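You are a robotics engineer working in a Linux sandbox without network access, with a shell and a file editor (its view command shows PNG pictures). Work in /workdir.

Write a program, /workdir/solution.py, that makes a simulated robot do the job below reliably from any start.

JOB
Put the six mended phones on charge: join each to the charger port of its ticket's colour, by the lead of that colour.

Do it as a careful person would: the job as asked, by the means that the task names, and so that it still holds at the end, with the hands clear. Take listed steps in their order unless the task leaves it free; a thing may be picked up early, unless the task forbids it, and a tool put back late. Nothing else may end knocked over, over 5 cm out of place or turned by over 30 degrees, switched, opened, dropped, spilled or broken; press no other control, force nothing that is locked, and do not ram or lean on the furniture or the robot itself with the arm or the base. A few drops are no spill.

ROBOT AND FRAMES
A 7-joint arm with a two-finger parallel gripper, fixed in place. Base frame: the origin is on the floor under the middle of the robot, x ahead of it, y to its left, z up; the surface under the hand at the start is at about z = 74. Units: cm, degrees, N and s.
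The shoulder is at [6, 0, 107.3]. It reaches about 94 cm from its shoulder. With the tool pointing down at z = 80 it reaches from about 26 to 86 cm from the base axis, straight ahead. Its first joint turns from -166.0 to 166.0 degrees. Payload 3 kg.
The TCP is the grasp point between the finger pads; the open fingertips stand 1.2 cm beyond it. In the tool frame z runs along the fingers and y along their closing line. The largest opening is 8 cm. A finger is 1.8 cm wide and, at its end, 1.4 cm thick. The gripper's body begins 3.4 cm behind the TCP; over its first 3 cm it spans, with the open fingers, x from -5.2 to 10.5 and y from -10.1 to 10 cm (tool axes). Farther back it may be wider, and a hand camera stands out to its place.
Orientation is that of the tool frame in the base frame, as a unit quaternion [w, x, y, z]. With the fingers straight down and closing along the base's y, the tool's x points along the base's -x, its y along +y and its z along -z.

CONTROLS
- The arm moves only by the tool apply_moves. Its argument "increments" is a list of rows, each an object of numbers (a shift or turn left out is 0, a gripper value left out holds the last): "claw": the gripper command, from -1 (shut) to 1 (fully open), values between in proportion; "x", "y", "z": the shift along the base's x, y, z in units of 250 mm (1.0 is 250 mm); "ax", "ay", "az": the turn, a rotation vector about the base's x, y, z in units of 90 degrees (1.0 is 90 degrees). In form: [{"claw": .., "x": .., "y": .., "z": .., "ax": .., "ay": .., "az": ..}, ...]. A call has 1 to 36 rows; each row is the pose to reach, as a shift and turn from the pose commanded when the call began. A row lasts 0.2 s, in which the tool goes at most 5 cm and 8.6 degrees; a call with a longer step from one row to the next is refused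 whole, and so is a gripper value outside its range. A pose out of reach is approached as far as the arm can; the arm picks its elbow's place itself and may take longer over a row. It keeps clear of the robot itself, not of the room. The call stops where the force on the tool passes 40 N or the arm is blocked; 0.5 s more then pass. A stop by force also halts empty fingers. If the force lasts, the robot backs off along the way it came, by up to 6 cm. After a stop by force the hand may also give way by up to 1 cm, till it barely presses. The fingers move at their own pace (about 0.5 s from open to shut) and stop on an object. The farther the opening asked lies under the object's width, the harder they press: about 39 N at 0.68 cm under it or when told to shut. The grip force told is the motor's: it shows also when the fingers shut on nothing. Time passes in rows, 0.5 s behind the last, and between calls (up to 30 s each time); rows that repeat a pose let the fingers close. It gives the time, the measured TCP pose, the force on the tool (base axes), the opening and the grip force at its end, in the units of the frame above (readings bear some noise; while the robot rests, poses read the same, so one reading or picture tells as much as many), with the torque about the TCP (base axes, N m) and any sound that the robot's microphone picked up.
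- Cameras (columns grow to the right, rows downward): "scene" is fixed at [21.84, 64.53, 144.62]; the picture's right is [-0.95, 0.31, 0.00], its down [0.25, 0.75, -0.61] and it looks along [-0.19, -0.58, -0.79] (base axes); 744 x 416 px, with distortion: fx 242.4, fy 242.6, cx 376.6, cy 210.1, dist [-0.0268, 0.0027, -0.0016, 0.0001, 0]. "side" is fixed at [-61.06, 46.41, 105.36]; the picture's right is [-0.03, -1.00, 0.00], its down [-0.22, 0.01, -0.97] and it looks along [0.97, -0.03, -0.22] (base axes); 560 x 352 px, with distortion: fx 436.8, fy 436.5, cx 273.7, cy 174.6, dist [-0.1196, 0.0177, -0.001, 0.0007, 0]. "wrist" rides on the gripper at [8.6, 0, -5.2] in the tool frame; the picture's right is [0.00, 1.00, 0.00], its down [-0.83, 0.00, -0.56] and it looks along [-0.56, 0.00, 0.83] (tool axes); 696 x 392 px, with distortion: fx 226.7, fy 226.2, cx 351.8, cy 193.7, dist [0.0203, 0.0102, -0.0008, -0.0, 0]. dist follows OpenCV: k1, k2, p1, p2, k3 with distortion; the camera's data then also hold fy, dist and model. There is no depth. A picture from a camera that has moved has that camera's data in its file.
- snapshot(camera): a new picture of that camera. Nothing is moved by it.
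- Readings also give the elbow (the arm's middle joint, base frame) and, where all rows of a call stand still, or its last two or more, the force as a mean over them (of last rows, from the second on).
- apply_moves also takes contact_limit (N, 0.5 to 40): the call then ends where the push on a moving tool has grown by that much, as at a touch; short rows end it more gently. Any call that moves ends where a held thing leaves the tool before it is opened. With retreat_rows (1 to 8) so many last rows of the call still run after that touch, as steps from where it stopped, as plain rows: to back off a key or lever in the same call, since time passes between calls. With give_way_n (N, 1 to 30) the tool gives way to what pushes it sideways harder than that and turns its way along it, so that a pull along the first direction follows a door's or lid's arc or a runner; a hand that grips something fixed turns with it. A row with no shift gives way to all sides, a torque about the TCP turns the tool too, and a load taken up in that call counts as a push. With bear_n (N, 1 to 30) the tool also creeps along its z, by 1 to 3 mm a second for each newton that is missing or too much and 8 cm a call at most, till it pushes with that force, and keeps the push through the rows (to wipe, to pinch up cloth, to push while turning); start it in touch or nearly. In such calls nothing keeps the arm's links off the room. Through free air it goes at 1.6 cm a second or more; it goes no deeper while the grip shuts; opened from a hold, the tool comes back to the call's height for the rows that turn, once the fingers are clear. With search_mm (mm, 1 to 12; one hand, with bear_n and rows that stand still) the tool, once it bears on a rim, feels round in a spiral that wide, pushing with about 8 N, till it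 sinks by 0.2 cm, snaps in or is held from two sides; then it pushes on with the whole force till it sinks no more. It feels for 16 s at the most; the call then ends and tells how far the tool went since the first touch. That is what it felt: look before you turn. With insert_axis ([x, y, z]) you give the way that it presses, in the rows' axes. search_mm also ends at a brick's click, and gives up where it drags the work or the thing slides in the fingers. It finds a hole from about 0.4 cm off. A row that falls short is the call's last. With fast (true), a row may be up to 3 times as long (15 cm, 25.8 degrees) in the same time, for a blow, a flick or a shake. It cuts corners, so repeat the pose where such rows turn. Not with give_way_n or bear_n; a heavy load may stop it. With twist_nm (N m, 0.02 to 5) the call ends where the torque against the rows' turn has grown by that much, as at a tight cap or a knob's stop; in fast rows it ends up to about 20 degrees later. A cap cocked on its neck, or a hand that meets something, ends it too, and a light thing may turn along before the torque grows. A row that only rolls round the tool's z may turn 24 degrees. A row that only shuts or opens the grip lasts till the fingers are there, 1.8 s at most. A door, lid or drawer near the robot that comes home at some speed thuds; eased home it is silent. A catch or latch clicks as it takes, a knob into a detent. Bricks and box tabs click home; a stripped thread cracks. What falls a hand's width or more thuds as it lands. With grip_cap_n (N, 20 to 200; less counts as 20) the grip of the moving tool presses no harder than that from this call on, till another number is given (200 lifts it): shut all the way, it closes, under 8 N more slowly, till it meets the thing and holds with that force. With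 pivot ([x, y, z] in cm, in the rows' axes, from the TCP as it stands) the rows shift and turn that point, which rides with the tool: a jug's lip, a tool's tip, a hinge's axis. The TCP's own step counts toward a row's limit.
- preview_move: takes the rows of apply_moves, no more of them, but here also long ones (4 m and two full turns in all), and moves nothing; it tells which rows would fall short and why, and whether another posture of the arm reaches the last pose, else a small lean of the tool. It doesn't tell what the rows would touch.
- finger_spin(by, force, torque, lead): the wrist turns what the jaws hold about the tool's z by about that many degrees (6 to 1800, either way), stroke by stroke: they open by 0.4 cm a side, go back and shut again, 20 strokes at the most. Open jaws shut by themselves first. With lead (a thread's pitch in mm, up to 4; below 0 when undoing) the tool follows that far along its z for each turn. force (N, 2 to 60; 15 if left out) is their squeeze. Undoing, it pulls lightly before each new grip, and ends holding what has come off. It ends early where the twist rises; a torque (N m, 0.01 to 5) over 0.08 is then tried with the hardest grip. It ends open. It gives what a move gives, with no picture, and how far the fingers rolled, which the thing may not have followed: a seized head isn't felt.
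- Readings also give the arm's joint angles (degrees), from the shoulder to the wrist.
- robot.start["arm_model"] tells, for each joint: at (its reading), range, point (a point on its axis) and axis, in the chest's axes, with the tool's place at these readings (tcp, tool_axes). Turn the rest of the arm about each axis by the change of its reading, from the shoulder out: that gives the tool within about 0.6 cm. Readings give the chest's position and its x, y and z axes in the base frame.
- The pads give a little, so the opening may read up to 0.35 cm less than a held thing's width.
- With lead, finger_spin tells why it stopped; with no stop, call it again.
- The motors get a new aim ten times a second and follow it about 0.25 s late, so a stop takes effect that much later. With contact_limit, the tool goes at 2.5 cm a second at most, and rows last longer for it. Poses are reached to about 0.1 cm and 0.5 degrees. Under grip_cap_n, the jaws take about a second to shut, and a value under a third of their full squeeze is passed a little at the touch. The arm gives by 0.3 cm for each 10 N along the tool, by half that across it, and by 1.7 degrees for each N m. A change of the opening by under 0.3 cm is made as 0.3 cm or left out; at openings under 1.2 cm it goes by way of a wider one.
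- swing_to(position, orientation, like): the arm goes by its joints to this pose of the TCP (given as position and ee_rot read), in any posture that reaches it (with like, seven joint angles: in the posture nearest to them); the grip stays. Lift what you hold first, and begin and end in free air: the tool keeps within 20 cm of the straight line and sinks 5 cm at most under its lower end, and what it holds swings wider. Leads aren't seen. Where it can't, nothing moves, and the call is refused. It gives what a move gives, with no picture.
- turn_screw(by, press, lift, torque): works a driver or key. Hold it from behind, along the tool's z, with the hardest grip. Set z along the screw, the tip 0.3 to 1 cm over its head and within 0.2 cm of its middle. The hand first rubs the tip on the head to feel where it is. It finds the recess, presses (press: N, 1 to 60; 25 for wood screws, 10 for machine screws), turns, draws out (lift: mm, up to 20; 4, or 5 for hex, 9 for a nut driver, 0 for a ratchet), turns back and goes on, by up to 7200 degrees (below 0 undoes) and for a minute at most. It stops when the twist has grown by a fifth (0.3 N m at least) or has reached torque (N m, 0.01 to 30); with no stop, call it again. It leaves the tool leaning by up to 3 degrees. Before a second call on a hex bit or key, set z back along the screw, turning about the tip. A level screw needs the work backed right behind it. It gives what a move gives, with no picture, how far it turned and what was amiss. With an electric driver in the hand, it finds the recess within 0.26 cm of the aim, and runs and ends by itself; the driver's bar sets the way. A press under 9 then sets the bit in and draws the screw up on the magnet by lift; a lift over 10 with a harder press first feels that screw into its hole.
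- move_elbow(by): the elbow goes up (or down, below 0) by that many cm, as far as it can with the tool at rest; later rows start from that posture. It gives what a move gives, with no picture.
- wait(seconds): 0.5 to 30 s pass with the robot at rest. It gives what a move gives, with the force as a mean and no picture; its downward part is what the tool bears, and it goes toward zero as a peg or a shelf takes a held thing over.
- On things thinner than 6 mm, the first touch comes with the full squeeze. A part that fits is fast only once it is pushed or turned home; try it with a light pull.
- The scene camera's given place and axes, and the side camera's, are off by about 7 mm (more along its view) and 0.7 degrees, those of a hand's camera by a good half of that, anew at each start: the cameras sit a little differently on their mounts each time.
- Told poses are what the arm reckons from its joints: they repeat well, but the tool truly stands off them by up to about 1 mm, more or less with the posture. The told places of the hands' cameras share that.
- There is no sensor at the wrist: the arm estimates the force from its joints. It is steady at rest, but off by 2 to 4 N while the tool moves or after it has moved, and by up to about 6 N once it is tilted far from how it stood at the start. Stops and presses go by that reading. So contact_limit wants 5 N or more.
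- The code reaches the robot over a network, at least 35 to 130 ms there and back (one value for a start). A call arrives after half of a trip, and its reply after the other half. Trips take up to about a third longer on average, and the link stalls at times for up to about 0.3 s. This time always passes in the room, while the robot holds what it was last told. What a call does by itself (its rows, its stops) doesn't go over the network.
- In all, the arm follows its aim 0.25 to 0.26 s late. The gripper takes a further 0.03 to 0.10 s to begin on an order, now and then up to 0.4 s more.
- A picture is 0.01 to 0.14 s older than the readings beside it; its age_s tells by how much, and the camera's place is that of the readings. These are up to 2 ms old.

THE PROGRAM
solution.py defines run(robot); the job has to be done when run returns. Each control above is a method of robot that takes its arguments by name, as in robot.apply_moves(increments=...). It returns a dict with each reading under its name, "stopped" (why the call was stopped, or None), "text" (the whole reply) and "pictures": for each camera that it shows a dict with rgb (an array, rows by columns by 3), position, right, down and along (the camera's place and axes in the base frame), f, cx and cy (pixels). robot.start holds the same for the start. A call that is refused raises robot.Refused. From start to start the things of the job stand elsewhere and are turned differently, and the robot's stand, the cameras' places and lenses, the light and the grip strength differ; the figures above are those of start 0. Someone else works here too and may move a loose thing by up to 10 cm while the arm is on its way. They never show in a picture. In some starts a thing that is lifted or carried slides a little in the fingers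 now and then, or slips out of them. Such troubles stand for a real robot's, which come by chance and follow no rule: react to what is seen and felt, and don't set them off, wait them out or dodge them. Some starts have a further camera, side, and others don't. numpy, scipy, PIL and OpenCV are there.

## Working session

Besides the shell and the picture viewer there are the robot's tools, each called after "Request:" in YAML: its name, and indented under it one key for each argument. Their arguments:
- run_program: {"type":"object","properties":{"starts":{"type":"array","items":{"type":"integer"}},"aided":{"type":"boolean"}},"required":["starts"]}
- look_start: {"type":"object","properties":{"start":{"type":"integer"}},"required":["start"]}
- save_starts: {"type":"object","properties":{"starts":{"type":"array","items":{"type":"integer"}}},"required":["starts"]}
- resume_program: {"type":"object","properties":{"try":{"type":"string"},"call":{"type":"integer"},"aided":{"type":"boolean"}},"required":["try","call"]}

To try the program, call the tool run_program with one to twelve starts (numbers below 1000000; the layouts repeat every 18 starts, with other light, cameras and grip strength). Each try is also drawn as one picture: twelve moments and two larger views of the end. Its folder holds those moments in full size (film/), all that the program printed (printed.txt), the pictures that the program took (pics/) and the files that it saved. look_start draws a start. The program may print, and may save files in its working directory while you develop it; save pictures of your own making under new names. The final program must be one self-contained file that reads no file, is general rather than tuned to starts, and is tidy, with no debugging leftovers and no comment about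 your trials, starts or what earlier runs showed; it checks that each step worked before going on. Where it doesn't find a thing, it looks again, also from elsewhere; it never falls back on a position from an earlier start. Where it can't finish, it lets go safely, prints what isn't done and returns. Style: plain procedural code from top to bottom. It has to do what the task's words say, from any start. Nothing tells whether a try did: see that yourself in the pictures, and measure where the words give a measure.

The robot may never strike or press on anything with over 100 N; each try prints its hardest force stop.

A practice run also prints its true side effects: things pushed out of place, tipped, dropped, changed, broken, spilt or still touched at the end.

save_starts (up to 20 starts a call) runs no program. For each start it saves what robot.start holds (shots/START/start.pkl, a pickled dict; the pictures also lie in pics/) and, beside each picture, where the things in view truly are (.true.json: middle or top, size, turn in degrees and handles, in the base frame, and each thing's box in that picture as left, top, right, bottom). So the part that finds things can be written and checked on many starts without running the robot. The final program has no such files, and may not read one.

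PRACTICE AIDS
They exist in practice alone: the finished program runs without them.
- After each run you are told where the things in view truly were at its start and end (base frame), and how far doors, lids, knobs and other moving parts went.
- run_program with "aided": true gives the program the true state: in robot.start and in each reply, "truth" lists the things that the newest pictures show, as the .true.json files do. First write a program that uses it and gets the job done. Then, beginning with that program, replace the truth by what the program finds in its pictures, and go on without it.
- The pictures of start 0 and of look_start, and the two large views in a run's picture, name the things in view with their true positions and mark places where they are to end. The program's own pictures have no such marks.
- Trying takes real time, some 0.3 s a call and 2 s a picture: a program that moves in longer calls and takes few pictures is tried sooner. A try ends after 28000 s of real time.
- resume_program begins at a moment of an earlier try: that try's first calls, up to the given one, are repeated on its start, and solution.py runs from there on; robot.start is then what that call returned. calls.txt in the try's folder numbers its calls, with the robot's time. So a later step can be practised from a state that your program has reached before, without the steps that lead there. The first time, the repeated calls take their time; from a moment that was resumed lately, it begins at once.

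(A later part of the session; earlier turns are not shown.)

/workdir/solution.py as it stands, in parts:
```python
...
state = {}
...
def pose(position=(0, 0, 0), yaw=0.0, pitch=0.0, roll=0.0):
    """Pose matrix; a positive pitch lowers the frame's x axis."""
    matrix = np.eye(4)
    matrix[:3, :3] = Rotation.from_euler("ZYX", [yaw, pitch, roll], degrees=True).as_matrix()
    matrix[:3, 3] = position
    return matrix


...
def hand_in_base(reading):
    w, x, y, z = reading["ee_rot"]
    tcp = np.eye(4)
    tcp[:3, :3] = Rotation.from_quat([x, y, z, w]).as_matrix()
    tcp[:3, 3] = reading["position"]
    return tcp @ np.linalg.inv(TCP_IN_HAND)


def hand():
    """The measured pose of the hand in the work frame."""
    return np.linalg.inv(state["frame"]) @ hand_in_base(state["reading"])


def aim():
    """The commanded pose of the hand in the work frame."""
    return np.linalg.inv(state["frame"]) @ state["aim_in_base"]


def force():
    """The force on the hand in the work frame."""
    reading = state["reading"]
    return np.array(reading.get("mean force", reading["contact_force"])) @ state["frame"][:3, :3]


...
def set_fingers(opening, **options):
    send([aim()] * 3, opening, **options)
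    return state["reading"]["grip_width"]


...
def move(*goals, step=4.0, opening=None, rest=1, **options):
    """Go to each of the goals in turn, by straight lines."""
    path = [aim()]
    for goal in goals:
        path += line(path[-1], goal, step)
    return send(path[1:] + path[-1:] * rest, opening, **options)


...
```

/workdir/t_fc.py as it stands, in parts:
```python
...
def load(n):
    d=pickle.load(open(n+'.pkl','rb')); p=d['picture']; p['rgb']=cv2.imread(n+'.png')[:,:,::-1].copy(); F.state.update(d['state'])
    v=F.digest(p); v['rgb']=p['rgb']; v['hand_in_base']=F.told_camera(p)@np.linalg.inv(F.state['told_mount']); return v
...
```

```bash
cd /workdir && cat src/p1.py; cat fin.py mk.sh
```

```text
"""Join six phones to a six-port charger, each by the lead of its ticket's colour.

Lengths are in cm and angles in degrees.  The work frame has its origin on the bench under the
middle of the charger's front; x points into the sockets, y to the left and z up.  The hand frame
has its origin between the fingertips; x points away from the wrist camera and z up the fingers.
A plug's frame has its origin in the middle of its coloured body, and x points to its metal tip.
A level pose lies flat on the bench.  Each lead has a wide plug for the charger and a slim one for
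its phone.

The wrist camera finds the charger and the tickets.  Then, go by go, the bench is surveyed and one
step is done: a lead is lifted out of the others and laid straight, or one of its plugs is taken
and pushed home.  At the end every plug is looked at from close by.
"""
import itertools

import cv2
import numpy as np
from scipy.sparse.csgraph import dijkstra
from scipy.spatial import cKDTree
from scipy.spatial.transform import Rotation

COLOURS = ["red", "orange", "yellow", "green", "blue", "purple"]
HUES = np.radians([0.0, 26.5, 51.0, 137.0, 224.5, 266.0])
BARE, UNSEEN = -1, -2
BENCH_Z = 74.0
SHOULDER = np.array([6.0, 0.0, 107.3])
HAND_LENGTH, WRIST_OFFSET, LEAST_REACH = 21.9, 8.8, 25.0

TCP_IN_HAND = np.array([[-1.0, 0, 0, 0], [0, 1, 0, 0], [0, 0, -1, 1.2], [0, 0, 0, 1]])

PORT_PITCH = 3.1
TOP_LABEL = dict(x=1.89, z=4.81, length=3.17, width=2.7)
FRONT_LABEL = dict(z=3.98, height=1.11, width=2.43)
TICKET = dict(x=4.21, z=3.08, length=5.78, width=5.05)
RACK_HEIGHT, RACK_LIP = 4.9, 0.9
SEAT_ROOM = (4.2, 1.2)

PLUGS = dict(wide=dict(length=2.39, width=1.55, height=0.80, tip=0.87, grip=1.52, socket_z=2.45, slack=0.10, skew=4.0),
             slim=dict(length=2.19, width=1.18, height=0.67, tip=0.60, grip=1.14, socket_z=2.62, slack=0.02, skew=4.0))
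OTHER_END = dict(wide="slim", slim="wide")
RELIEF_LENGTH, RELIEF_WIDTH, CABLE_WIDTH = 1.05, 0.5, 0.35
FINGER_WIDTH, FINGER_THICK, FINGER_ROW = 1.8, 1.42, 245
WRIST_RANGE = (-100.0, 200.0)
TIP_GAP, CARRY_HEIGHT = 0.1, 9.0
HALF_LEAD, WALL_ROOM = 23.0, 13.3
LEANS = (0, 8, -8, 15, -15, 21, -21, 27, -27, 33, -33)
TILTS = (0, 3, 6)
CELL = 0.1
MOST_GOES = 80

state = {}


# ---------------------------------------------------------------- geometry

def pose(position=(0, 0, 0), yaw=0.0, pitch=0.0, roll=0.0):
    """Pose matrix; a positive pitch lowers the frame's x axis."""
    matrix = np.eye(4)
    matrix[:3, :3] = Rotation.from_euler("ZYX", [yaw, pitch, roll], degrees=True).as_matrix()
    matrix[:3, 3] = position
    return matrix


def angles(matrix):
    return Rotation.from_matrix(matrix[:3, :3]).as_euler("ZYX", degrees=True)


def apply(matrix, points):
    return np.asarray(points, float) @ matrix[:3, :3].T + matrix[:3, 3]


def wrap(angle):
    return (angle + 180.0) % 360.0 - 180.0


def rectangle(centre, side_a, side_b):
    centre, a, b = np.array(centre, float), np.array(side_a) / 2, np.array(side_b) / 2
    return np.array([centre - a - b, centre + a - b, centre + a + b, centre - a + b])


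# ---------------------------------------------------------------- arm

def hand_in_base(reading):
    w, x, y, z = reading["ee_rot"]
    tcp = np.eye(4)
    tcp[:3, :3] = Rotation.from_quat([x, y, z, w]).as_matrix()
    tcp[:3, 3] = reading["position"]
    return tcp @ np.linalg.inv(TCP_IN_HAND)


def hand():
    """The measured pose of the hand in the work frame."""
    return np.linalg.inv(state["frame"]) @ hand_in_base(state["reading"])


def aim():
    """The commanded pose of the hand in the work frame."""
    return np.linalg.inv(state["frame"]) @ state["aim_in_base"]


def force():
    """The force on the hand in the work frame."""
    reading = state["reading"]
    return np.array(reading.get("mean force", reading["contact_force"])) @ state["frame"][:3, :3]


def shoulder():
    return apply(np.linalg.inv(state["frame"]), SHOULDER)


def bearing(matrix):
    """The direction from the shoulder to a pose, in the base frame."""
    x, y, _ = (state["frame"] @ matrix)[:3, 3] - SHOULDER
    return float(np.degrees(np.arctan2(y, x)))


def wrist_turn(matrix):
    """The hand's yaw from the direction that points away from the robot, as the wrist counts it."""
    return float(wrap(angles(state["frame"] @ matrix)[0] - bearing(matrix) - 50.0) + 50.0)


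def row_to(matrix, opening=None):
    """The row that takes the hand from its commanded pose to this one."""
    start, goal = state["aim_in_base"] @ TCP_IN_HAND, state["frame"] @ matrix @ TCP_IN_HAND
    shift = (goal[:3, 3] - start[:3, 3]) / 25.0
    turn = Rotation.from_matrix(goal[:3, :3] @ start[:3, :3].T).as_rotvec(degrees=True) / 90.0
    row = dict(zip(["x", "y", "z", "ax", "ay", "az"], map(float, [*shift, *turn])))
    if opening is not None:
        row["claw"] = float(np.clip(opening / 4.0 - 1.0, -1.0, 1.0))
    return row


def send(path, opening=None, **options):
    """Drive the hand through the poses of path, one row each; tell whether it got through."""
    for first in range(0, len(path), 36):
        part = path[first:first + 36]
        state["reading"] = state["robot"].apply_moves(increments=[row_to(goal, opening) for goal in part], **options)
        state["aim_in_base"] = state["frame"] @ part[-1]
        if state["reading"]["stopped"] or "short by" in state["reading"]["text"]:
            log('  STOP', state["reading"]["stopped"], hand()[:3, 3].round(2), aim()[:3, 3].round(2), force().round(1))
            state["aim_in_base"] = hand_in_base(state["reading"])
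            return False
    return True


def in_reach(matrix):
    """Whether the arm gets the hand there without folding up."""
    x, y, z = apply(np.linalg.inv(matrix), shoulder())
    return (np.hypot(np.hypot(x, y) - WRIST_OFFSET, z - HAND_LENGTH) > LEAST_REACH
            and "would fall short" not in state["robot"].preview_move(increments=[row_to(matrix)]))


def holding():
    return state["reading"]["grip_width"] > 0.06 and state["reading"]["grasp_force"] > 5.0


def set_fingers(opening, **options):
    send([aim()] * 3, opening, **options)
    return state["reading"]["grip_width"]


def line(start, goal, step, turn_step=4.8):
    """Poses from start to goal, turning the way that the wrist allows."""
    first, last = angles(start), angles(goal)
    turn = wrap(last - first)
    turn[0] += 360.0 * round((wrist_turn(goal) - wrist_turn(start) - turn[0]) / 360.0)
    shift = goal[:3, 3] - start[:3, 3]
    count = int(max(1, np.ceil(np.linalg.norm(shift) / step), np.ceil(np.abs(turn).sum() / turn_step)))
    return [pose(start[:3, 3] + shift * i / count, *(first + turn * i / count)) for i in range(1, count + 1)]


def move(*goals, step=4.0, opening=None, rest=1, **options):
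    """Go to each of the goals in turn, by straight lines."""
    path = [aim()]
    for goal in goals:
        path += line(path[-1], goal, step)
    return send(path[1:] + path[-1:] * rest, opening, **options)


def unwind_arm():
    """With the hand at rest in free air, bring the arm back to its plain posture if it has wound away from it."""
    reading = state["reading"]
    if abs(reading["joint angles"][2]) > 28.0 and hand()[2, 3] > 5.5:
        plain = [bearing(hand()), 0, 0, 130, 0, 50, -wrist_turn(hand())]
        try:
            state["reading"] = state["robot"].swing_to(position=reading["position"], orientation=reading["ee_rot"],
                                                       like=plain)
        except state["robot"].Refused:
            log('  swing refused', reading["joint angles"])
            return
        state["aim_in_base"] = hand_in_base(state["reading"])
        log('  UW', round(reading["joint angles"][2]), round(state["reading"]["joint angles"][2]))


def travel(goal, step=4.0, opening=None):
    """Go through free air in legs short enough for the arm to keep its posture; tell whether the hand got there."""
    for _ in range(2):
        path = line(aim(), goal, step)
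        through = True
        for leg in np.array_split(np.array(path), np.ceil(len(path) * step / 48.0)):
            through = through and send([*leg, leg[-1]], opening)
            unwind_arm()
        if through or "left the tool" in state["reading"]["text"]:
            break
    return through


# ---------------------------------------------------------------- pictures

def told_camera(picture):
    u, _, vt = np.linalg.svd(np.array([picture["right"], picture["down"], picture["along"]], float).T)
    matrix = np.eye(4)
    matrix[:3, :3] = u @ vt
    matrix[:3, 3] = picture["position"]
    return matrix


def digest(picture):
    """White-balance a picture on the bench, and split it into the six colours."""
    rgb = picture["rgb"].astype(np.float32)
    upper = rgb[:240:3, ::3].reshape(-1, 3)
    plain = upper[upper.min(1) > 0.62 * upper.max(1)]
    plain = plain[plain.sum(1) >= np.median(plain.sum(1))] if len(plain) else upper
    rgb = cv2.GaussianBlur(rgb / np.maximum(np.median(plain, 0), 1.0), (0, 0), 0.5)
    high, chroma = rgb.max(2), rgb.max(2) - rgb.min(2)
    hue = np.radians(cv2.cvtColor(rgb, cv2.COLOR_RGB2HSV)[..., 0])
    off = np.abs((hue - HUES[:, None, None] + np.pi) % (2 * np.pi) - np.pi).astype(np.float32)
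    maps = chroma * np.clip(1.3 - off / 0.33, 0.0, 1.0)
    coloured = (chroma > 0.3 * high) & (chroma > 0.1) & (off.min(0) < 0.33)
    lens = np.array([[picture["f"], 0, picture["cx"]], [0, picture.get("fy", picture["f"]), picture["cy"]], [0, 0, 1]])
    label = np.where(coloured, off.argmin(0), BARE).astype(np.int8)
    faint = np.where(coloured | (maps.max(0) > 0.15), off.argmin(0), BARE).astype(np.int8)
    return dict(maps=maps, grey=rgb.mean(2), label=label, faint=faint, lens=lens,
                dist=np.array(picture.get("dist", np.zeros(5)), float))


def look():
    """A wrist picture with the pose that the hand, at rest in free air, had for it."""
    picture = state["robot"].snapshot(camera="wrist")["pictures"]["wrist"]
    view = digest(picture)
    view["hand_in_base"] = told_camera(picture) @ np.linalg.inv(state["told_mount"])
    state["aim_in_base"] = view["hand_in_base"]
    return view


def hand_of(view):
    return np.linalg.inv(state["frame"]) @ view["hand_in_base"]


def camera_of(view):
    return hand_of(view) @ state["mount"]


def project(view, points, camera=None):
    """Pixels of points; those far outside the field of view are put well off the picture."""
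    camera = camera_of(view) if camera is None else camera
    local = (np.asarray(points, float) - camera[:3, 3]) @ camera[:3, :3]
    depth = np.maximum(local[..., 2], 1e-3)
    x, y = np.clip(local[..., 0] / depth, -3, 3), np.clip(local[..., 1] / depth, -3, 3)
    k1, k2, p1, p2, k3 = view["dist"]
    r2 = x * x + y * y
    gain = 1 + r2 * (k1 + r2 * (k2 + r2 * k3))
    u = x * gain + 2 * p1 * x * y + p2 * (r2 + 2 * x * x)
    v = y * gain + 2 * p2 * x * y + p1 * (r2 + 2 * y * y)
    lens = view["lens"]
    return np.stack([lens[0, 0] * u + lens[0, 2], lens[1, 1] * v + lens[1, 2]], -1)


def on_plane(view, pixels, z):
    """The points at height z that these pixels show."""
    camera = camera_of(view)
    flat = cv2.undistortPoints(np.array(pixels, float).reshape(-1, 1, 2), view["lens"], view["dist"]).reshape(-1, 2)
    rays = np.c_[flat, np.ones(len(flat))] @ camera[:3, :3].T
    return camera[:3, 3] + rays * ((z - camera[2, 3]) / np.minimum(rays[:, 2], -1e-3))[:, None]


def sample(image, pixels, outside=0.0, smooth=True):
    pixels = pixels.astype(np.float32)
    return cv2.remap(image.astype(np.float32, copy=False), pixels[..., 0], pixels[..., 1],
                     cv2.INTER_LINEAR if smooth else cv2.INTER_NEAREST, borderValue=outside)


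def grid(xs, ys, z):
    x, y = np.meshgrid(xs, ys, indexing="ij")
    return np.stack([x, y, np.full_like(x, z)], -1)


# ---------------------------------------------------------------- fitting outlines

def outline_marks(view, corners, shapes, reach):
    """Find the edges of convex shapes within reach pixels of their projected corners.

    A shape is (corner indices, map index, whether its outline is closed).  Each mark holds the two
    corners of its side, its place along that side, the edge's pixel and the outward normal.
    """
    height, width = view["label"].shape
    steps = np.arange(-reach - 2.5, reach + 2.51, 0.25)
    marks, tried = [np.zeros((0, 7))], 0
    for indices, channel, closed in shapes:
        points = corners[indices]
        if np.abs(points - [width / 2, height / 2]).max() > width:
            continue
        order = indices[cv2.convexHull(points.astype(np.float32), returnPoints=False).ravel()] if closed else indices
        spots = []
        for i, j in zip(order, np.roll(order, -1) if closed else order[1:]):
            along = corners[j] - corners[i]
            length = np.linalg.norm(along)
            if length < 5.0:
                continue
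            normal = np.array([along[1], -along[0]]) / length
            normal *= np.sign(normal @ (corners[i] - points.mean(0)))
            spots += [[i, j, t, *(corners[i] + t * along), *normal]
                      for t in np.linspace(0.15, 0.85, int(np.clip(length / 3, 2, 12)))]
        spots = np.array(spots).reshape(-1, 7)
        spots = spots[(np.abs(spots[:, 3:5] - [width / 2, height / 2]) < [width / 2 - 8, height / 2 - 8]).all(1)]
        if not len(spots):
            continue
        tried += len(spots)
        profile = sample(view["maps"][channel], spots[:, None, 3:5] + steps[:, None] * spots[:, None, 5:7])
        inner, outer = profile[:, :-20], profile[:, 20:]
        drop = profile[:, 7:-13] - profile[:, 13:-7]
        drop = np.where((outer < 0.45 * inner) & (inner > 0.1), drop, 0.0) / (1 + (steps[10:-10] / (1.5 * reach)) ** 2)
        best = drop.argmax(1)
        around = np.take_along_axis(profile, best[:, None] + np.arange(3, 18), 1)
        share = (around - around[:, -1:]) / np.maximum(around[:, :1] - around[:, -1:], 1e-3)
        spots[:, 3:5] += (steps[best + 3] + 0.25 * (share.sum(1) - 0.5))[:, None] * spots[:, 5:7]
        marks.append(spots[(drop.max(1) > 0.04) & (best > 0) & (best < drop.shape[1] - 1)])
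    return np.vstack(marks), tried


def mark_errors(corners, marks):
    first, second, share = corners[marks[:, 0].astype(int)], corners[marks[:, 1].astype(int)], marks[:, 2:3]
    return ((first + share * (second - first) - marks[:, 3:5]) * marks[:, 5:7]).sum(1)


def fit(model, shapes, views, start, spread, reaches):
    """Adjust the values of model(values, view) -> corner pixels till its shapes lie on the pictures' edges.

    Gives the values and, for each view, the share of the outline that was found where it belongs.
    """
    start, spread = np.array(start, float), np.array(spread, float)
    values = start.copy()
    for reach in reaches:
        found = [outline_marks(view, model(values, view), shapes, reach) for view in views]

        def errors(trial):
            return np.concatenate([mark_errors(model(trial, view), marks) for view, (marks, _) in zip(views, found)])

        error = errors(values)
        slopes = np.array([errors(values + 0.01 * nudge) - error for nudge in np.diag(spread)]).T / 0.01
        change = np.zeros(len(values))
        for scale in np.array([1.0, 0.6, 0.35, 0.25, 0.25]) * reach:
            weights = 1.0 / (1 + ((error + slopes @ change) / scale) ** 2) ** 2
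            change = np.linalg.solve(slopes.T @ (weights[:, None] * slopes) + np.eye(len(values)),
                                     (start - values) / spread - slopes.T @ (weights * error))
        values = values + change * spread
    support = [np.sum(np.abs(mark_errors(model(values, view), marks)) < 1.0) / max(tried, 8)
               for view, (marks, tried) in zip(views, found)]
    return values, np.array(support)


import re
s=''.join(open(f'src/{p}.py').read().rstrip('\n')+'\n\n\n' for p in 'p1 p2 p3 p4 p6 p5'.split()).rstrip('\n')+'\n'
s=''.join(l for l in s.splitlines(True) if not re.match(r'\s*(log\(|dump\(|log_)',l))
open('final.py','w').write(s)
for i,l in enumerate(s.splitlines(),1):
    if len(l)>120: print(i,len(l),l)
cd /workdir; cat src/p1.py src/p2.py src/p3.py src/p4.py src/p6.py src/p5.py src/dev.py > solution.py; python -c "import solution"
```

```bash
cd /workdir && ls runs | grep 055 && d=$(ls -d runs/055_*6096*) && grep -n -B12 -A6 "STOP force" $d/printed.txt | cut -c1-220 | head -120; cat src/p6.py; cat src/dev.py
```

```text
055_start6001
055_start6005
055_start6017
055_start6032
055_start6039
055_start6042
055_start6061
055_start6076
055_start6077
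055_start6089
055_start6091
055_start6096
# ---------------------------------------------------------------- laying a lead out

def map_leads(parts):
    """For each colour, the points of the bench that its lead covers and the unbroken piece that each lies on."""
    low, high = np.min([part[1] for part in parts], 0), np.max([part[2] for part in parts], 0)
    points = grid(np.arange(max(low[0], state["edge"] + 0.2), high[0], CELL), np.arange(low[1], high[1], CELL), 0.2)
    label = np.full(points.shape[:2], UNSEEN)
    for view, low, high in parts:
        span = (points[0, :, 1] >= low[1]) & (points[0, :, 1] < high[1])
        seen = labels_at(dict(view, label=view["faint"]), points[:, span])
        label[:, span] = np.where(label[:, span] == UNSEEN, seen, label[:, span])
    leads = []
    for colour in range(len(COLOURS)):
        _, pieces, stats, _ = cv2.connectedComponentsWithStats(np.uint8(label == colour))
        own = (pieces > 0) & (stats[pieces, 4] * CELL ** 2 > 0.4)
        leads.append(dict(colour=colour, cells=points[own], pieces=pieces[own]))
    return leads


def gaps(points, cells):
    """How far each of the points lies from the nearest of the cells."""
    return cKDTree(np.vstack([cells, [0.0, 0.0, 100.0]])).query(points)[0]


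def measure_lead(lead, plugs):
    """Add to a lead its loose plugs and, for each cell, how far along the cable that lies from the place to lift it by.

    That place is the middle or, once one end is home, two thirds of the way to the other.
    """
    lead["ends"] = [plug for plug in plugs if plug["colour"] == lead["colour"]]
    lead["seats"] = [plug for plug in seated_plugs() if plug["colour"] == lead["colour"]]
    nodes = np.unique(np.round(lead["cells"] / 0.3), axis=0) * 0.3
    ends = [plug["pose"][:3, 3] for plug in lead["seats"] or lead["ends"]] or [nodes[nodes[:, 0].argmax()]]
    steps, tree = np.linalg.norm(nodes[:, None] - nodes, axis=2), cKDTree(nodes)
    links = np.where(steps < 1.0, steps, 1.3 * steps * (steps < 4.0))
    along = dijkstra(links, indices=tree.query(ends)[1], min_only=True)[tree.query(lead["cells"])[1]]
    lead["off"] = np.abs(along - HALF_LEAD * (1.35 if lead["seats"] else 1.0)).clip(0, HALF_LEAD)
    lead["front"] = np.mean(ends, 0)
    lead["middle"] = lead["cells"][lead["off"].argmin()]
    lead["overhangs"] = lead["middle"][0] < state["edge"] + 1.0 and lead["off"].min() > 2.0 and not lead["seats"]


def cable_spots(cells):
    """Level poses along the cable that covers these cells."""
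    spots, left = [], cells
    while len(left):
        near = cells[np.linalg.norm(cells - left[0], axis=1) < 0.8]
        _, extent, axes = np.linalg.svd(near - near.mean(0), full_matrices=False)
        if len(near) > 12 and extent[0] > 2.5 * extent[1]:
            spots.append(pose([*near.mean(0)[:2], 0], np.degrees(np.arctan2(axes[0, 1], axes[0, 0]))))
        left = left[np.linalg.norm(left - left[0], axis=1) > 0.45]
    return spots


def plan_pinch(colour, level, views, plugs):
    """A grasp on a cable; it costs more where the cable is off the bench or may hide another strand under it."""
    taken, foreign = obstacles(colour, views, level, plugs, top=1.2)
    plan = plan_grasp(level, taken, foreign, CABLE_WIDTH + 0.2, [0.0], [])
    hidden = min(area(foreign, -2.6, 0.0, -0.7, 0.7), area(foreign, 0.0, 2.6, -0.7, 0.7))
    between = [apply(level, grid(np.linspace(-0.6, 0.6, 7), np.array([side]), z))
               for z in (0.2, 0.5) for side in (-0.1, 0.1)]
    shown = max(min(np.mean(labels_at(view, points) == colour) for view in views) for points in between)
    return dict(plan, cost=plan["cost"] + 60.0 * hidden + 8.0 * (1.0 - shown))


def choose_pinch(lead, centre, views, y, plugs):
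    """The best pinch on a lead near centre, with the pose in which to lay that spot down at y."""
    colour, tree, plans = lead["colour"], cKDTree(lead["cells"]), []
    least, leeway = lead["off"].min(), 14.0 if lead["overhangs"] else 7.0
    for spot in cable_spots(map_leads([(views[1], centre - 8, centre + 8)])[colour]["cells"]):
        distance, nearest = tree.query(spot[:3, 3])
        off = lead["off"][nearest]
        for level in (spot, spot @ pose(yaw=180)):
            turn = -90.0 * np.sign(np.cross(level[:3, 3] - lead["cells"].mean(0), level[:3, 0])[2])
            laid = pose([state["edge"] + 3.0 - 0.6 * max(off - 2.0, 0.0), y, 0], turn)
            if distance < 1.0 and off < least + leeway and wrist_allows(level):
                plan = plan_pinch(colour, level, views, plugs)
                plan["cost"] += 0.5 * min(off - least, 7.0) + 0.002 * abs(wrist_turn(level) - wrist_turn(aim()))
                plans.append(dict(plan, cost=plan["cost"] + 1.0 * (not wrist_allows(laid)), off=off, laid=facing(laid)))
    worth = 4.0 + 4.0 * max(state["goes"][colour], 1)
    plans = sorted(plans, key=lambda it: it["cost"])[:24]
    return next((plan for plan in plans if plan["cost"] < worth and grasp_pose(plan, LEANS, [0]) is not None), None)


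def hang_and_lay(laid, length):
    """Lift the pinched lead till it hangs free, then lower it on an arc, plugs first, to end just over laid."""
    start = aim()
    y, yaw = max(start[1, 3], state["wall"] + 12.0), angles(start)[0]
    lift = [pose(start[:3, 3] + [0, 0, 4.0], yaw), pose([max(start[0, 3], -25.0), y, length], yaw),
            pose([-18.0, y, length + 6.0], yaw)]
    if not move(*map(reachable, lift), step=1.0, rest=0, contact_limit=8):
        if holding():
            move(pose([0, 0, 0.5]) @ start, step=1.0, contact_limit=12)
        return False
    arc = [pose([(length - 1.0) * (1 - np.sin(angle)), 0, 0.2 + length * np.cos(angle)]) @ laid
           for angle in np.radians(np.arange(10, 81, 10))]
    unwind_arm()
    if (holding() and travel(reachable(pose([-18.0, laid[1, 3], length + 6.0], angles(laid)[0])), step=1.6)
            and move(reachable(pose([0, 0, 3.0]) @ arc[0]), step=1.6, rest=3) and move(*map(reachable, arc), step=1.3)):
        return holding()
    lower_to_bench()
    return False


def lay_out(lead, y, plugs):
    """Lift a lead by its middle, out of the others, and lay it straight at y; tell whether it now lies there.

    A lead that can't be had by its middle, or has one end home, is only drawn onto the bench or into the open.
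    """
    middle, ahead = lead["middle"], (lead["front"] - lead["middle"]) * [1, 1, 0]
    across = np.degrees(np.arctan2(ahead[1], ahead[0])) + (-90 if middle[1] < -30 else 90)
    centre = middle + lead["overhangs"] * min(0.6 * lead["off"].min(), 5.0) * ahead / np.linalg.norm(ahead)
    views = look_twice(facing(pose([*centre[:2], 0], across)))
    plan = choose_pinch(lead, centre, views, y, plugs)
    if plan is None:
        log('  no pinch', middle.round(1))
        return False
    log('  pinch', middle[:2].round(1), round(lead["off"].min(), 1), 'spot', plan["level"][:2, 3].round(1), angles(plan["level"])[0].round(), 'off', round(plan["off"], 1), 'c', round(plan["cost"], 1), 'DRAG' if lead["overhangs"] and plan["off"] > 5.0 else angles(plan["laid"])[0].round())
    dump('obst', *obstacles(lead["colour"], views, plan["level"], plugs, top=1.2), plan)
    done = False
    if 0.06 < close_on(plan, LEANS, [0]) < 0.5:
        state["misses"].pop()
        if lead["overhangs"] and plan["off"] > 5.0:
            ahead *= np.clip(-6.0 - lead["front"][0], 3.0, plan["off"] + 2.0) / np.linalg.norm(ahead)
            move(pose(ahead + [0, 0, 0.3]) @ aim(), step=0.8, contact_limit=8)
        elif lead["seats"] or plan["off"] > 7.5:
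            log('  DRAW')
            if not carry(reachable(pose([-11.0 if aim()[0, 3] < -26.0 else -23.0, y, 1.5], angles(aim())[0]))):
                lower_to_bench()
        else:
            done = hang_and_lay(plan["laid"], HALF_LEAD + 1.4 + 0.9 * plan["off"])
    let_go(1.0)
    return done




import pickle
LOGF=[]
def log(*a):
    LOGF.append(' '.join(str(x) for x in a)); open('log.txt','w').write('\n'.join(LOGF)+'\n')
NUM=[0]
_look=look
def look():
    rb=state['robot']; picture=rb.snapshot(camera='wrist')['pictures']['wrist']
    view=digest(picture); view["hand_in_base"]=told_camera(picture)@np.linalg.inv(state["told_mount"]); state["aim_in_base"]=view["hand_in_base"]
    view['rgb']=picture['rgb']; NUM[0]+=1; view['n']=NUM[0]
    cv2.imwrite(f'w{NUM[0]:03d}.png',picture['rgb'][:,:,::-1])
    pickle.dump(dict(picture={k:v for k,v in picture.items() if k!='rgb'},state={k:v for k,v in state.items() if k in('frame','mount','told_mount','ports','phones','home','tries','misses','mistaken','edge','wall','on_top','goes','span')},grip=state['reading']['grip_width']),open(f'w{NUM[0]:03d}.pkl','wb'))
    L=[i for i,l in enumerate(LOGF) if not l.startswith('  UW')]
    if L: LOGF[L[-1]]+=f' [w{NUM[0]}]'
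    return view
JOINTS=[]
_send=send
def send(path,opening=None,**o):
    r=_send(path,opening,**o); JOINTS.append([state['reading']['time_s'],*state['reading']['joint angles'],*hand()[:3,3].round(1),*angles(hand()).round()]); np.savetxt('joints.txt',JOINTS,fmt='%.1f'); return r
_uw=unwind_arm
def unwind_arm():
    r=state['reading']; _uw()
    if r is not state['reading']: JOINTS.append([-state['reading']['time_s'],*state['reading']['joint angles'],*hand()[:3,3].round(1),*angles(hand()).round()])
def dump(what,*a):
    if what=='survey':
        xs,ys=np.arange(-38,3,0.1),np.arange(-48,48,0.1); im=np.zeros((len(xs),len(ys),3),np.uint8)
        for view,lo,hi in a[0]:
            px=project(view,grid(xs,ys,0.3)).astype(np.float32); m=((ys>lo[1]+3)|(lo[1]<-44))&((ys<hi[1]-3)|(hi[1]>44))
            im[:,m]=cv2.remap(view['rgb'],px[...,0],px[...,1],cv2.INTER_LINEAR)[:,m,::-1]
        for p in a[1]:
            q=apply(p['pose'],[[0,0,0],[3,0,0]]); q=((q[:,1::-1]-[-48,-38])*10).round().astype(int)
            cv2.line(im,tuple(q[0].tolist()),tuple(q[1].tolist()),(0,0,0) if p['kind']=='wide' else (255,255,255),1)
        cv2.imwrite(f's{NUM[0]:03d}.png',im)
    if what=='obst':
        t,f,p=a; im=np.full(t.shape+(3,),255,np.uint8); im[t>0]=(120,120,120); im[f>0]=(0,0,255); im=cv2.resize(im,None,fx=3,fy=3,interpolation=0)
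        for x,s,o,c in((p['entry'],p['side'],p['gap'],(255,0,0)),(p['hold'],0,p['opening'],(0,160,0))):
            for k in(-1,1): cv2.rectangle(im,(int((s+k*o/2+4.55)*30),int((x-.9+7.05)*30)),(int((s+k*(o/2+1.42)+4.55)*30),int((x+.9+7.05)*30)),c,1)
        cv2.imwrite(f'o{NUM[0]:03d}.png',im)
```

```bash
cd /workdir && d=runs/055_start6096; ls $d | head -20; f=$(ls $d/log.txt $d/*/log.txt 2>/dev/null | head -1); grep -n -B10 -A6 "STOP" $f | cut -c1-200 | grep -v "push \|socket\|UW" | head -150
```

```text
calls.txt
film
film.png
joints.txt
log.txt
o019.png
o026.png
o034.png
o042.png
o049.png
o057.png
o065.png
o073.png
o081.png
o088.png
o096.png
o104.png
o111.png
o119.png
o121.png
117-  costs {'b': -70.0, 'y': 0.0}
118-13 slim blue plug of 3 [ -9.5 -20.1   0.6] [-60.  -0.  90.] t 1096.5 [w118] [w119]
120-  inspect [ -9.49 -19.84   0.57] [-52.   4.  -4.] [0.59 0.52] 0.56 [1.11, 0.99, 0.88, 1.05, 1.09]
121-  plan {'cost': 18.06, 'hold': -0.91, 'opening': 2.12, 'entry': -0.91, 'gap': 2.12, 'side': 0.0, 'squeeze': 200.0, 'draw_back': -2.5} way 1.0 [w120] [w121]
122-  drag plans [14.5, 14.6, 14.6, 14.7, 15.5, 20.2, 23.0, 30.6, 32.5, 41.4, 43.3, 49.0, 54.4, 54.7, 60.0, 62.0, 62.0, 62.5, 64.7, 64.8] 16.1
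123-  drag [-16.9 -10.4] [-4.  -0.2 -0. ] 2.3
124:  STOP stopped in row 6: the force on the tool changed by as much as was asked; the commanded pose now lies on the row's line, as far along as the tool got [-18.3  -10.53   0.3 ] [-20.88 -10.66   
125:  STOP stopped in row 3: the force on the tool passed its limit at 44 N (the readings are from after the stop); the commanded pose is now the measured one [-16.77 -11.08   9.25] [-17.96 -15.65  11
127-  PULLED wide purple plug 0 90
128-  costs {'b': -70.0, 'p': -70.0, 'y': 0.0}
129-14 slim blue plug of 4 [ -9.7 -19.3   0.3] [-80.   0.   0.] t 1166.7 [w127] [w128]
131-  inspect [ -9.87 -19.1    0.97] [-76.  15. -45.] [0.91 0.85] 0.74 [1.16, 1.27, 1.23, 1.77, 1.27]
--
155-  costs {'b': -50.0, 'p': -60.0, 'y': 0.0}
156-17 wide purple plug of 4 [-11.7  -7.9   0.4] [30.  0.  0.] t 1369.9 [w154] [w155]
157-  inspect [-11.84  -7.94   0.48] [24.  0. -2.] [0.79 0.83] 0.78 [1.62, 1.14, 1.59, 1.52, 1.64]
158-  plan {'cost': 13.59, 'hold': -0.8, 'opening': 2.13, 'entry': -2.25, 'gap': 2.13, 'side': 0.0, 'squeeze': 200.0, 'draw_back': -2.5} way 1.0 [w156] [w157]
159-  drag plans [1.0, 1.2, 1.2, 3.8, 4.0, 6.3, 6.9, 7.0, 8.0, 8.3, 10.2, 11.7, 14.0, 16.9, 20.2, 22.6, 27.8, 31.4, 33.8, 34.1] 11.6
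160-  drag [-15.4 -10.1] [-2.9 -2.8 -0. ] 4.3
161:  STOP stopped in row 7: the force on the tool changed by as much as was asked; the commanded pose now lies on the row's line, as far along as the tool got [-16.88 -11.58   0.34] [-18.3  -12.91   
162:  STOP stopped in row 3: the force on the tool passed its limit at 52 N (the readings are from after the stop); the commanded pose is now the measured one [-15.47 -12.98   9.84] [-16.94 -20.78  14
166-  PULLED slim orange plug 0 90
167-  PULLED wide orange plug 0 45
168-  costs {'b': -50.0, 'p': -50.0, 'o': 0.0, 'y': 0.1}
--
182-  held [0.81 0.   0.28] [0.  4.1 0. ] -> [ 0.84 -0.    0.29] [0.4 2.  0. ] [0.71] cov 0.0 1.5
188-  costs {'b': -40.0, 'o': 0.0, 'y': 0.1}
189-20 LAY blue -16.6 0.1 t 1577.3 [w180] [w181]
190-  pinch [-18.8   3.5] 10.7 spot [-18.5   2.1] 116.0 off 12.1 c 0.9 90.0
191-  DRAW
192:  STOP stopped in row 13: the force on the tool changed by as much as was asked; the commanded pose now lies on the row's line, as far along as the tool got [-21.42 -11.53   8.98] [-23.   -16.65  
193:  STOP stopped in row 3: the force on the tool changed by as much as was asked; the commanded pose now lies on the row's line, as far along as the tool got [-21.51 -13.3    7.34] [-23.   -16.65   
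194:  STOP stopped in row 3: the force on the tool changed by as much as was asked; the commanded pose now lies on the row's line, as far along as the tool got [-21.38 -14.67   6.31] [-23.   -16.65   
197-  costs {'b': -30.0, 'o': 0.0, 'y': 0.1}
198-21 slim blue plug of 5 [ -6.4 -14.6   0.3] [-50.   0.   0.] t 1640.3 [w187] [w188]
200-  inspect [ -6.46 -14.56   0.48] [-41.  10.  -1.] [0.59 0.82] 0.8 [1.41, 1.29, 1.46, 1.26, 1.44]
201-  plan {'cost': 36.92, 'hold': -0.3, 'opening': 1.72, 'entry': -0.3, 'gap': 1.72, 'side': 0.15, 'squeeze': 200.0, 'draw_back': -0.0} way 1.0 [w189] [w190]
202-  drag plans [23.8, 25.4, 25.8, 27.3, 28.8, 31.2, 31.5, 33.3, 33.8, 34.7, 39.8, 48.1, 52.4, 54.0, 54.6, 76.1, 76.8, 98.6, 103.2, 122.6] 34.9
203-  drag [-9.9 -7.9] [ 1.7  3.6 -0. ] 7.0
204:  STOP stopped in row 5: the force on the tool changed by as much as was asked; the commanded pose now lies on the row's line, as far along as the tool got [-9.99 -7.87  0.49] [-10.02  -7.99   0.2
209-  costs {'b': -20.0, 'o': 0.0, 'y': 0.1}
210-22 slim blue plug of 5 [ -6.6 -14.9   0.3] [-50.   0.   0.] t 1709.7 [w196] [w197]
211-  inspect [ -6.71 -14.88   0.51] [-48.   9.  -6.] [0.87 0.85] 0.8 [1.72, 1.54, 1.51, 1.71, 1.75]
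212-  plan {'cost': 31.05, 'hold': -0.91, 'opening': 1.78, 'entry': -2.5, 'gap': 1.78, 'side': 0.15, 'squeeze': 200.0, 'draw_back': -0.0} way 1.0 [w198] [w199]
214-  drag plans [13.6, 14.5, 16.0, 20.5, 20.8, 21.6, 23.4, 23.9, 25.1, 28.2, 36.3, 40.7, 48.1, 49.2, 55.6, 65.2, 74.1, 96.0, 97.6, 119.0] 29.1
215-  drag [-10.1  -8. ] [ 1.5  3.7 -0. ] 7.1
216:  STOP stopped in row 5: the force on the tool changed by as much as was asked; the commanded pose now lies on the row's line, as far along as the tool got [-10.2   -7.95   0.45] [-10.23  -8.08   
217:  STOP stopped in row 4: the force on the tool changed by as much as was asked; the commanded pose now lies on the row's line, as far along as the tool got [-9.89 -7.24  0.45] [-8.59 -4.27  0.43] 
220-  costs {'b': -10.0, 'o': 0.0, 'y': 0.1}
221-23 slim blue plug of 5 [ -7.1 -14.5   0.3] [-60.   0.   0.] t 1781.0 [w205] [w206]
223-  inspect [ -7.17 -14.45   0.57] [-55.   8. -10.] [0.75 0.88] 0.77 [1.63, 1.43, 1.46, 1.61, 1.59]
--
266-  plan {'cost': 3.2, 'hold': -0.3, 'opening': 1.79, 'entry': 1.5, 'gap': 1.79, 'side': 0.0, 'squeeze': 200.0, 'draw_back': -0.0} way 1.0 [w246]
267-  held [0.28 0.   0.16] [0.  3.4 0. ] -> [ 0.31 -0.01  0.13] [0.3 2.9 0. ] [0.76] cov 0.0 1.1
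270-  costs {'y': -70.0, 'b': 0.0}
271-29 wide yellow plug of 2 [-7.4 38.7  0.4] [10.  0.  0.] t 2231.1 [w252] [w253]
272-  inspect [-7.37 38.77  0.43] [10.  0.  1.] [0.9  0.86] 0.86 [1.76, 1.16, 1.7, 1.81, 1.81]
273-  plan {'cost': 0.0, 'hold': -0.2, 'opening': 2.46, 'entry': -0.2, 'gap': 2.46, 'side': 0.0, 'squeeze': 200.0, 'draw_back': -0.0} way 1.0 [w254]
274-  held [0.21 0.   0.23] [0.  3.1 0. ] -> [ 0.24 -0.01  0.21] [0.2 3.1 0. ] [0.79] cov 0.0 1.5
276:  STOP stopped in row 4: the force on the tool changed by as much as was asked; the commanded pose now lies on the row's line, as far along as the tool got [-2.77  1.61  2.64] [-2.63  1.58  2.21] 
277-  landed 0.0 0.0 [-0.14  0.03  0.43]
279-  costs {'b': 0.0}
280-30 LAY blue -16.6 0.1 t 2314.9 [w260] [w261]
281-  pinch [-21.6   1.4] 8.8 spot [-18.9   1.8] 160.0 off 11.4 c 2.4 -90.0
282-  DRAW [w262] [w263] [w264] [w265] [w266]
--
290-  pinch [-25.2 -20. ] 2.6 spot [-24.7 -17.3] 50.0 off 5.0 c 2.9 90.0 [w269] [w270] [w271] [w272] [w273]
291-  costs {'b': 10.5}
292-32 wide blue plug of 2 [-17.4 -23.8   0.4] [10.  0.  0.] t 2450.1 [w274] [w275]
293-  inspect [-17.33 -23.66   0.38] [14.  1. -2.] [0.86 0.88] 0.8 [1.74, 1.39, 1.77, 1.68, 1.76]
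294-  plan {'cost': 0.4, 'hold': -0.2, 'opening': 2.48, 'entry': 0.25, 'gap': 2.48, 'side': 0.0, 'squeeze': 200.0, 'draw_back': -0.0} way 1.0 [w276]
295-  held [0.2  0.   0.18] [0. 4. 0.] -> [ 0.29 -0.02  0.15] [ 0.  3. -0.] [0.79] cov 0.0 1.5
297:  STOP stopped in row 4: the force on the tool changed by as much as was asked; the commanded pose now lies on the row's line, as far along as the tool got [-2.78 -4.57  2.65] [-2.69 -4.63  2.28] 
298-  landed 0.0 0.0 [-0.09  0.06  0.38]
301-  costs {'b': -70.0}
302-33 slim blue plug of 1 [-12.  -28.3   0.3] [-80.   0.   0.] t 2536.3 [w282] [w283]
```

```bash
cd /workdir && d=runs/055_start6096; awk '$0 ~ /11[0-4][0-9]\.[0-9]/' $d/calls.txt | cut -c1-260 | head -40; ls $d/film | head; head -5 $d/calls.txt | cut -c1-300
```

```text
824 1100.0 s preview_move
825 1100.0 s preview_move
826 1100.1 s preview_move
827 1100.2 s preview_move
828 1100.2 s preview_move
829 1103.2 s apply_moves
830 1106.0 s apply_moves
831 1108.8 s apply_moves
832 1111.5 s apply_moves
833 1114.3 s apply_moves
834 1117.2 s swing_to
835 1117.3 s snapshot
836 1119.8 s apply_moves
837 1122.2 s apply_moves
838 1122.2 s snapshot
839 1123.0 s preview_move
840 1123.1 s preview_move
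841 1123.1 s preview_move
842 1123.2 s preview_move
843 1123.3 s preview_move
844 1125.8 s apply_moves
845 1125.9 s snapshot
846 1129.0 s apply_moves
847 1129.0 s snapshot
848 1129.7 s preview_move
849 1129.8 s preview_move
850 1130.4 s preview_move
851 1130.4 s preview_move
852 1132.6 s apply_moves
853 1134.4 s apply_moves
854 1136.0 s apply_moves
855 1138.2 s apply_moves
856 1139.9 s apply_moves
857 1141.5 s apply_moves
858 1143.5 s apply_moves
859 1143.6 s preview_move
860 1144.8 s apply_moves
861 1144.9 s preview_move
862 1146.0 s apply_moves
863 1148.7 s apply_moves
00_0s.png
01_47s.png
02_147s.png
03_249s.png
04_405s.png
05_634s.png
06_964s.png
07_1187s.png
08_1460s.png
09_1798s.png
1 2.4 s apply_moves
2 2.4 s snapshot
3 5.4 s apply_moves
4 5.4 s snapshot
5 7.7 s apply_moves
```

```bash
cd /workdir && cat t_end4.py; cat mkres.py; sed -n 1,120p src/p3.py
```

```text
import glob,cv2,json,sys,numpy as np
import final as F
def pics(run): return sorted(glob.glob(f'{run}/pics/*wrist.png'),key=lambda f:int(f.split('/')[-1].split('_')[0]))
def load(f):
    p=json.load(open(f[:-3]+'json')); p['rgb']=cv2.imread(f)[:,:,::-1].copy(); return p
def view(f):
    p=load(f); v=F.digest(p); v['rgb']=p['rgb']; v['hand_in_base']=F.told_camera(p)@np.linalg.inv(F.state['told_mount']); return v
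import pickle
mount=pickle.load(open('runs/037_start444/w010.pkl','rb'))['state']['told_mount']
F.needed_lean=lambda *a:3
F.move=F.travel=lambda *a,**k:True; F.reachable=lambda o,off=np.eye(4):o; F.hand=lambda:F.pose([30,30,20])
rows=[]
for run in sorted(sum((glob.glob('runs/'+a) for a in sys.argv[1:]),[])):
    fs=pics(run); it=iter(fs[1:]); F.state.update(frame=F.pose([0,0,74.]),told_mount=mount,mount=mount,home=set())
    F.look=lambda:view(next(it)); F.survey_rack()
    F.state['home']={(c,k) for c in range(6) for k in F.PLUGS}
    V=[view(f) for f in fs[-12:]]; V.sort(key=lambda v:-F.hand_of(v)[1,3]); s=''; crops=[]
    for plug,v in zip(sorted(F.seated_plugs(),key=lambda p:-p['pose'][1,3]),V):
        F.look=lambda:v; o=F.sight_seat(plug)
        s+=f" {plug['kind'][0].upper()}{F.COLOURS[plug['colour']][0]}"+('??' if o is None else f"{-o[0,3]*100:+03.0f}/{F.angles(o)[0]:+.0f}")
        x,y=F.project(v,plug['pose'][:3,3]).astype(int); crops.append(cv2.resize(v['rgb'][y-20:y+20,x-42:x+28,::-1],None,fx=5,fy=5,interpolation=cv2.INTER_CUBIC))
    print(run[9:],s); rows.append((run,crops))
import base64,os
F.state['home']-={(2,'wide')}
st={k:F.state[k] for k in('frame','mount','told_mount','ports','phones','home','span','wall')}; st.update(edge=-32.4,tries={},misses=[],mistaken=[[] for _ in range(6)],on_top=[],goes=[0]*6)
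os.system('sh mk.sh')
open('solution.py','a').write(f'''
import base64
def run(robot):
    state.update(robot=robot, reading=robot.start, aim_in_base=hand_in_base(robot.start))
    state.update(pickle.loads(base64.b64decode({base64.b64encode(pickle.dumps(st))!r})))
    join_leads()
    print('home', len(state["home"]), 't', state["reading"]["time_s"])
''')
# usage: python mkres.py RUN N  -> builds solution.py resuming from the state at look N; prints the call before that snapshot
import sys,pickle,base64,os
run,n=sys.argv[1],int(sys.argv[2]); os.system('sh mk.sh')
st=pickle.load(open(f'runs/{run}/w{n:03d}.pkl','rb'))['state']
st.setdefault('on_top',[]); st.setdefault('goes',[0]*6); st.setdefault('span',32.2)
for a in sys.argv[3:]:
    k,v=a.split('='); st[k]=eval(v)
open('solution.py','a').write(f'''
import base64
def run(robot):
    state.update(robot=robot, reading=robot.start, aim_in_base=hand_in_base(robot.start))
    state.update(pickle.loads(base64.b64decode({base64.b64encode(pickle.dumps(st))!r})))
    NUM[0]={n-1}
    join_leads()
    print('home', len(state["home"]), 't', state["reading"]["time_s"])
''')
snaps=[l.split()[0] for l in open(f'runs/{run}/calls.txt') if 'snapshot' in l]
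print('call',int(snaps[n-1])-1)
# ---------------------------------------------------------------- plugs

def prism(back, front, width, height, chamfer):
    section = [(width / 2, height / 2 - chamfer), (width / 2 - chamfer, height / 2)]
    return np.array([(x, y * side, z * level) for x in (back, front) for y, z in section
                     for side in (-1, 1) for level in (-1, 1)])


def plug_corners(kind):
    """Sixteen corners of a plug's body, then sixteen of the sleeve behind it."""
    size = PLUGS[kind]
    back = -size["length"] / 2
    return np.vstack([prism(back, -back, size["width"], size["height"], 0.09),
                      prism(back - RELIEF_LENGTH, back, RELIEF_WIDTH, RELIEF_WIDTH, 0.145)])


def plug_parts(kind, margin=0.0):
    """The corners of a plug's body, of its sleeve and of the start of its cable."""
    corners = plug_corners(kind)
    back = corners[:, 0].min()
    parts = [corners[:16], corners[16:], prism(back - 0.5, back, CABLE_WIDTH, CABLE_WIDTH, 0.1)]
    return [part + margin * np.sign(part - part.mean(0)) for part in parts]


def without(view, plugs, margin):
    """The view with these plugs blotted out."""
    label = view["label"].copy()
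    for plug in plugs:
        for part in plug_parts(plug["kind"], margin):
            pixels = project(view, apply(plug["pose"], part)).round().astype(np.int32)
            cv2.fillConvexPoly(label, cv2.convexHull(pixels), UNSEEN)
    return dict(view, label=label)


def seated_plugs():
    return [dict(colour=colour, kind=kind, pose=socket_pose(colour, kind)) for colour, kind in sorted(state["home"])]


def labels_at(view, points):
    """The colour that the view shows at each point, or BARE, or UNSEEN."""
    label = view["label"].astype(np.float32)
    label[FINGER_ROW:] = UNSEEN
    seen = sample(label, project(view, points), UNSEEN, smooth=False)
    eye, x, z = camera_of(view)[:3, 3], points[..., 0], points[..., 2]
    behind_rack = (eye[0] > 0) & (z * (eye[0] - x) - x * (eye[2] - z) < RACK_HEIGHT * (eye[0] - x))
    seen[(x > 0) | behind_rack] = UNSEEN
    return seen


def plug_template(kind, placed, eye, centre):
    """The cells round centre that a plug so placed covers as seen from eye, and the cells beside them."""
    inside = np.zeros((81, 81), np.uint8)
    for part in plug_parts(kind):
        points = apply(placed, part)
        points = eye + (points - eye) * ((centre[2] - eye[2]) / (points[:, 2] - eye[2]))[:, None]
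        cells = ((points - centre)[:, 1::-1] / CELL + 40) * 16
        cv2.fillConvexPoly(inside, cv2.convexHull(cells.round().astype(np.int32)), 1, shift=4)
    inside = inside.astype(np.float32)
    inside = (inside + cv2.erode(inside, np.ones((3, 3)))) / 2
    return inside, cv2.dilate(inside, np.ones((9, 9))) - inside


def match_plugs(view, colour, low, high):
    """For each thick blob of a colour between the corners low and high: the best pose of each kind of plug on it."""
    xs, ys = np.arange(low[0] - 5, high[0] + 5, CELL), np.arange(low[1] - 5, high[1] + 5, CELL)
    label = labels_at(without(view, [it for it in seated_plugs() if it["colour"] == colour], 0.25), grid(xs, ys, 0.4))
    own, bare = np.float32(label == colour), np.float32(label == BARE)
    thick = cv2.GaussianBlur(own, (0, 0), 4.0) - 0.7 * cv2.blur(own, (61, 61))
    inner, eye, blobs = thick[50:-50, 50:-50], camera_of(view)[:3, 3], []
    while len(blobs) < 5 and inner.max() > 0.42:
        i, j = np.add(np.unravel_index(inner.argmax(), inner.shape), 50)
        cv2.circle(thick, (int(j), int(i)), 13, 0.0, -1)
        centre, patch = np.array([xs[i], ys[j], 0.4]), np.s_[i - 50:i + 51, j - 50:j + 51]
        doubt = 0.15 * sum(np.linalg.norm(place - centre[:2]) < 1.5 for place in state["mistaken"][colour])
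        best = {}
        for kind, roll, yaw in itertools.product(PLUGS, (0, 90), range(0, 360, 10)):
            placed = pose([xs[i], ys[j], PLUGS[kind]["width" if roll else "height"] / 2], yaw, 0, roll)
            inside, beside = plug_template(kind, placed, eye, centre)
            score = (cv2.matchTemplate(own[patch], inside - 0.5 * beside, cv2.TM_CCORR)
                     - cv2.matchTemplate(bare[patch], inside, cv2.TM_CCORR)) / inside.sum() - 0.08 * bool(roll)
            if kind not in best or score.max() > best[kind]["score"]:
                placed[:2, 3] += np.subtract(np.unravel_index(score.argmax(), score.shape), 10) * CELL
                best[kind] = dict(colour=colour, kind=kind, pose=placed, score=score.max(), doubt=doubt)
        blobs.append(best)
    return blobs


def assign_plugs(blobs, kinds):
    """Choose a different blob for each of the kinds so that they fit best; leave out those that fit badly."""
    options = [[None] + [blob[kind] for blob in blobs if blob[kind]["score"] > 0.3] for kind in kinds]
    best, best_score = [], 0.0
    for choice in itertools.product(*options):
        chosen = [plug for plug in choice if plug]
        apart = len(chosen) < 2 or np.linalg.norm((chosen[0]["pose"] - chosen[1]["pose"])[:2, 3]) > 1.2
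        score = sum(max(plug["score"] - plug["doubt"], 0.01) for plug in chosen)
        if apart and score > best_score:
            best, best_score = chosen, score
    return best


def fit_plug(colour, kind, placed, views, spread, reaches):
    """Shift and turn a plug's pose, along and about its own axes, onto its outline in the views."""
    corners = plug_corners(kind)
    shapes = [(np.arange(16), colour, True), (np.arange(16, 32), colour, True)]

    def model(values, view):
        return project(view, apply(placed @ pose(values[:3], *values[3:]), corners))

    values, support = fit(model, shapes, views, np.zeros(6), spread, reaches)
    return placed @ pose(values[:3], *values[3:]), support
```

```bash
cd /workdir && cat > t_diag.py <<'EOF'
import sys,pickle,base64,os
run,n=sys.argv[1],int(sys.argv[2]); os.system('sh mk.sh')
st=pickle.load(open(f'runs/{run}/w{n:03d}.pkl','rb'))['state']
body=open(sys.argv[3]).read()
open('solution.py','a').write(f'''
import base64
def run(robot):
    state.update(robot=robot, reading=robot.start, aim_in_base=hand_in_base(robot.start))
    state.update(pickle.loads(base64.b64decode({base64.b64encode(pickle.dumps(st))!r})))
'''+''.join('    '+l for l in body.splitlines(True)))
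EOF
cat > d1.txt <<'EOF'
def tell(w):
    print(w, hand()[:3,3].round(2), force().round(1), state['reading']['grip_width'], state['reading']['grasp_force'], state['reading']['stopped'])
tell('start')
robot.snapshot(camera='wrist')
set_fingers(1.3); tell('open')
robot.snapshot(camera='wrist')
for z in range(1,10):
    move(pose([0,0,1.0])@aim(), step=0.7, rest=3); tell('up')
    if z in (3,6,9):
        robot.snapshot(camera='wrist')
robot.snapshot(camera='scene')
for o in (2.5,4,6,8):
    set_fingers(o); tell('open')
    robot.snapshot(camera='wrist')
EOF
python t_diag.py 055_start6096 121 d1.txt
```

```text
(no output)
```

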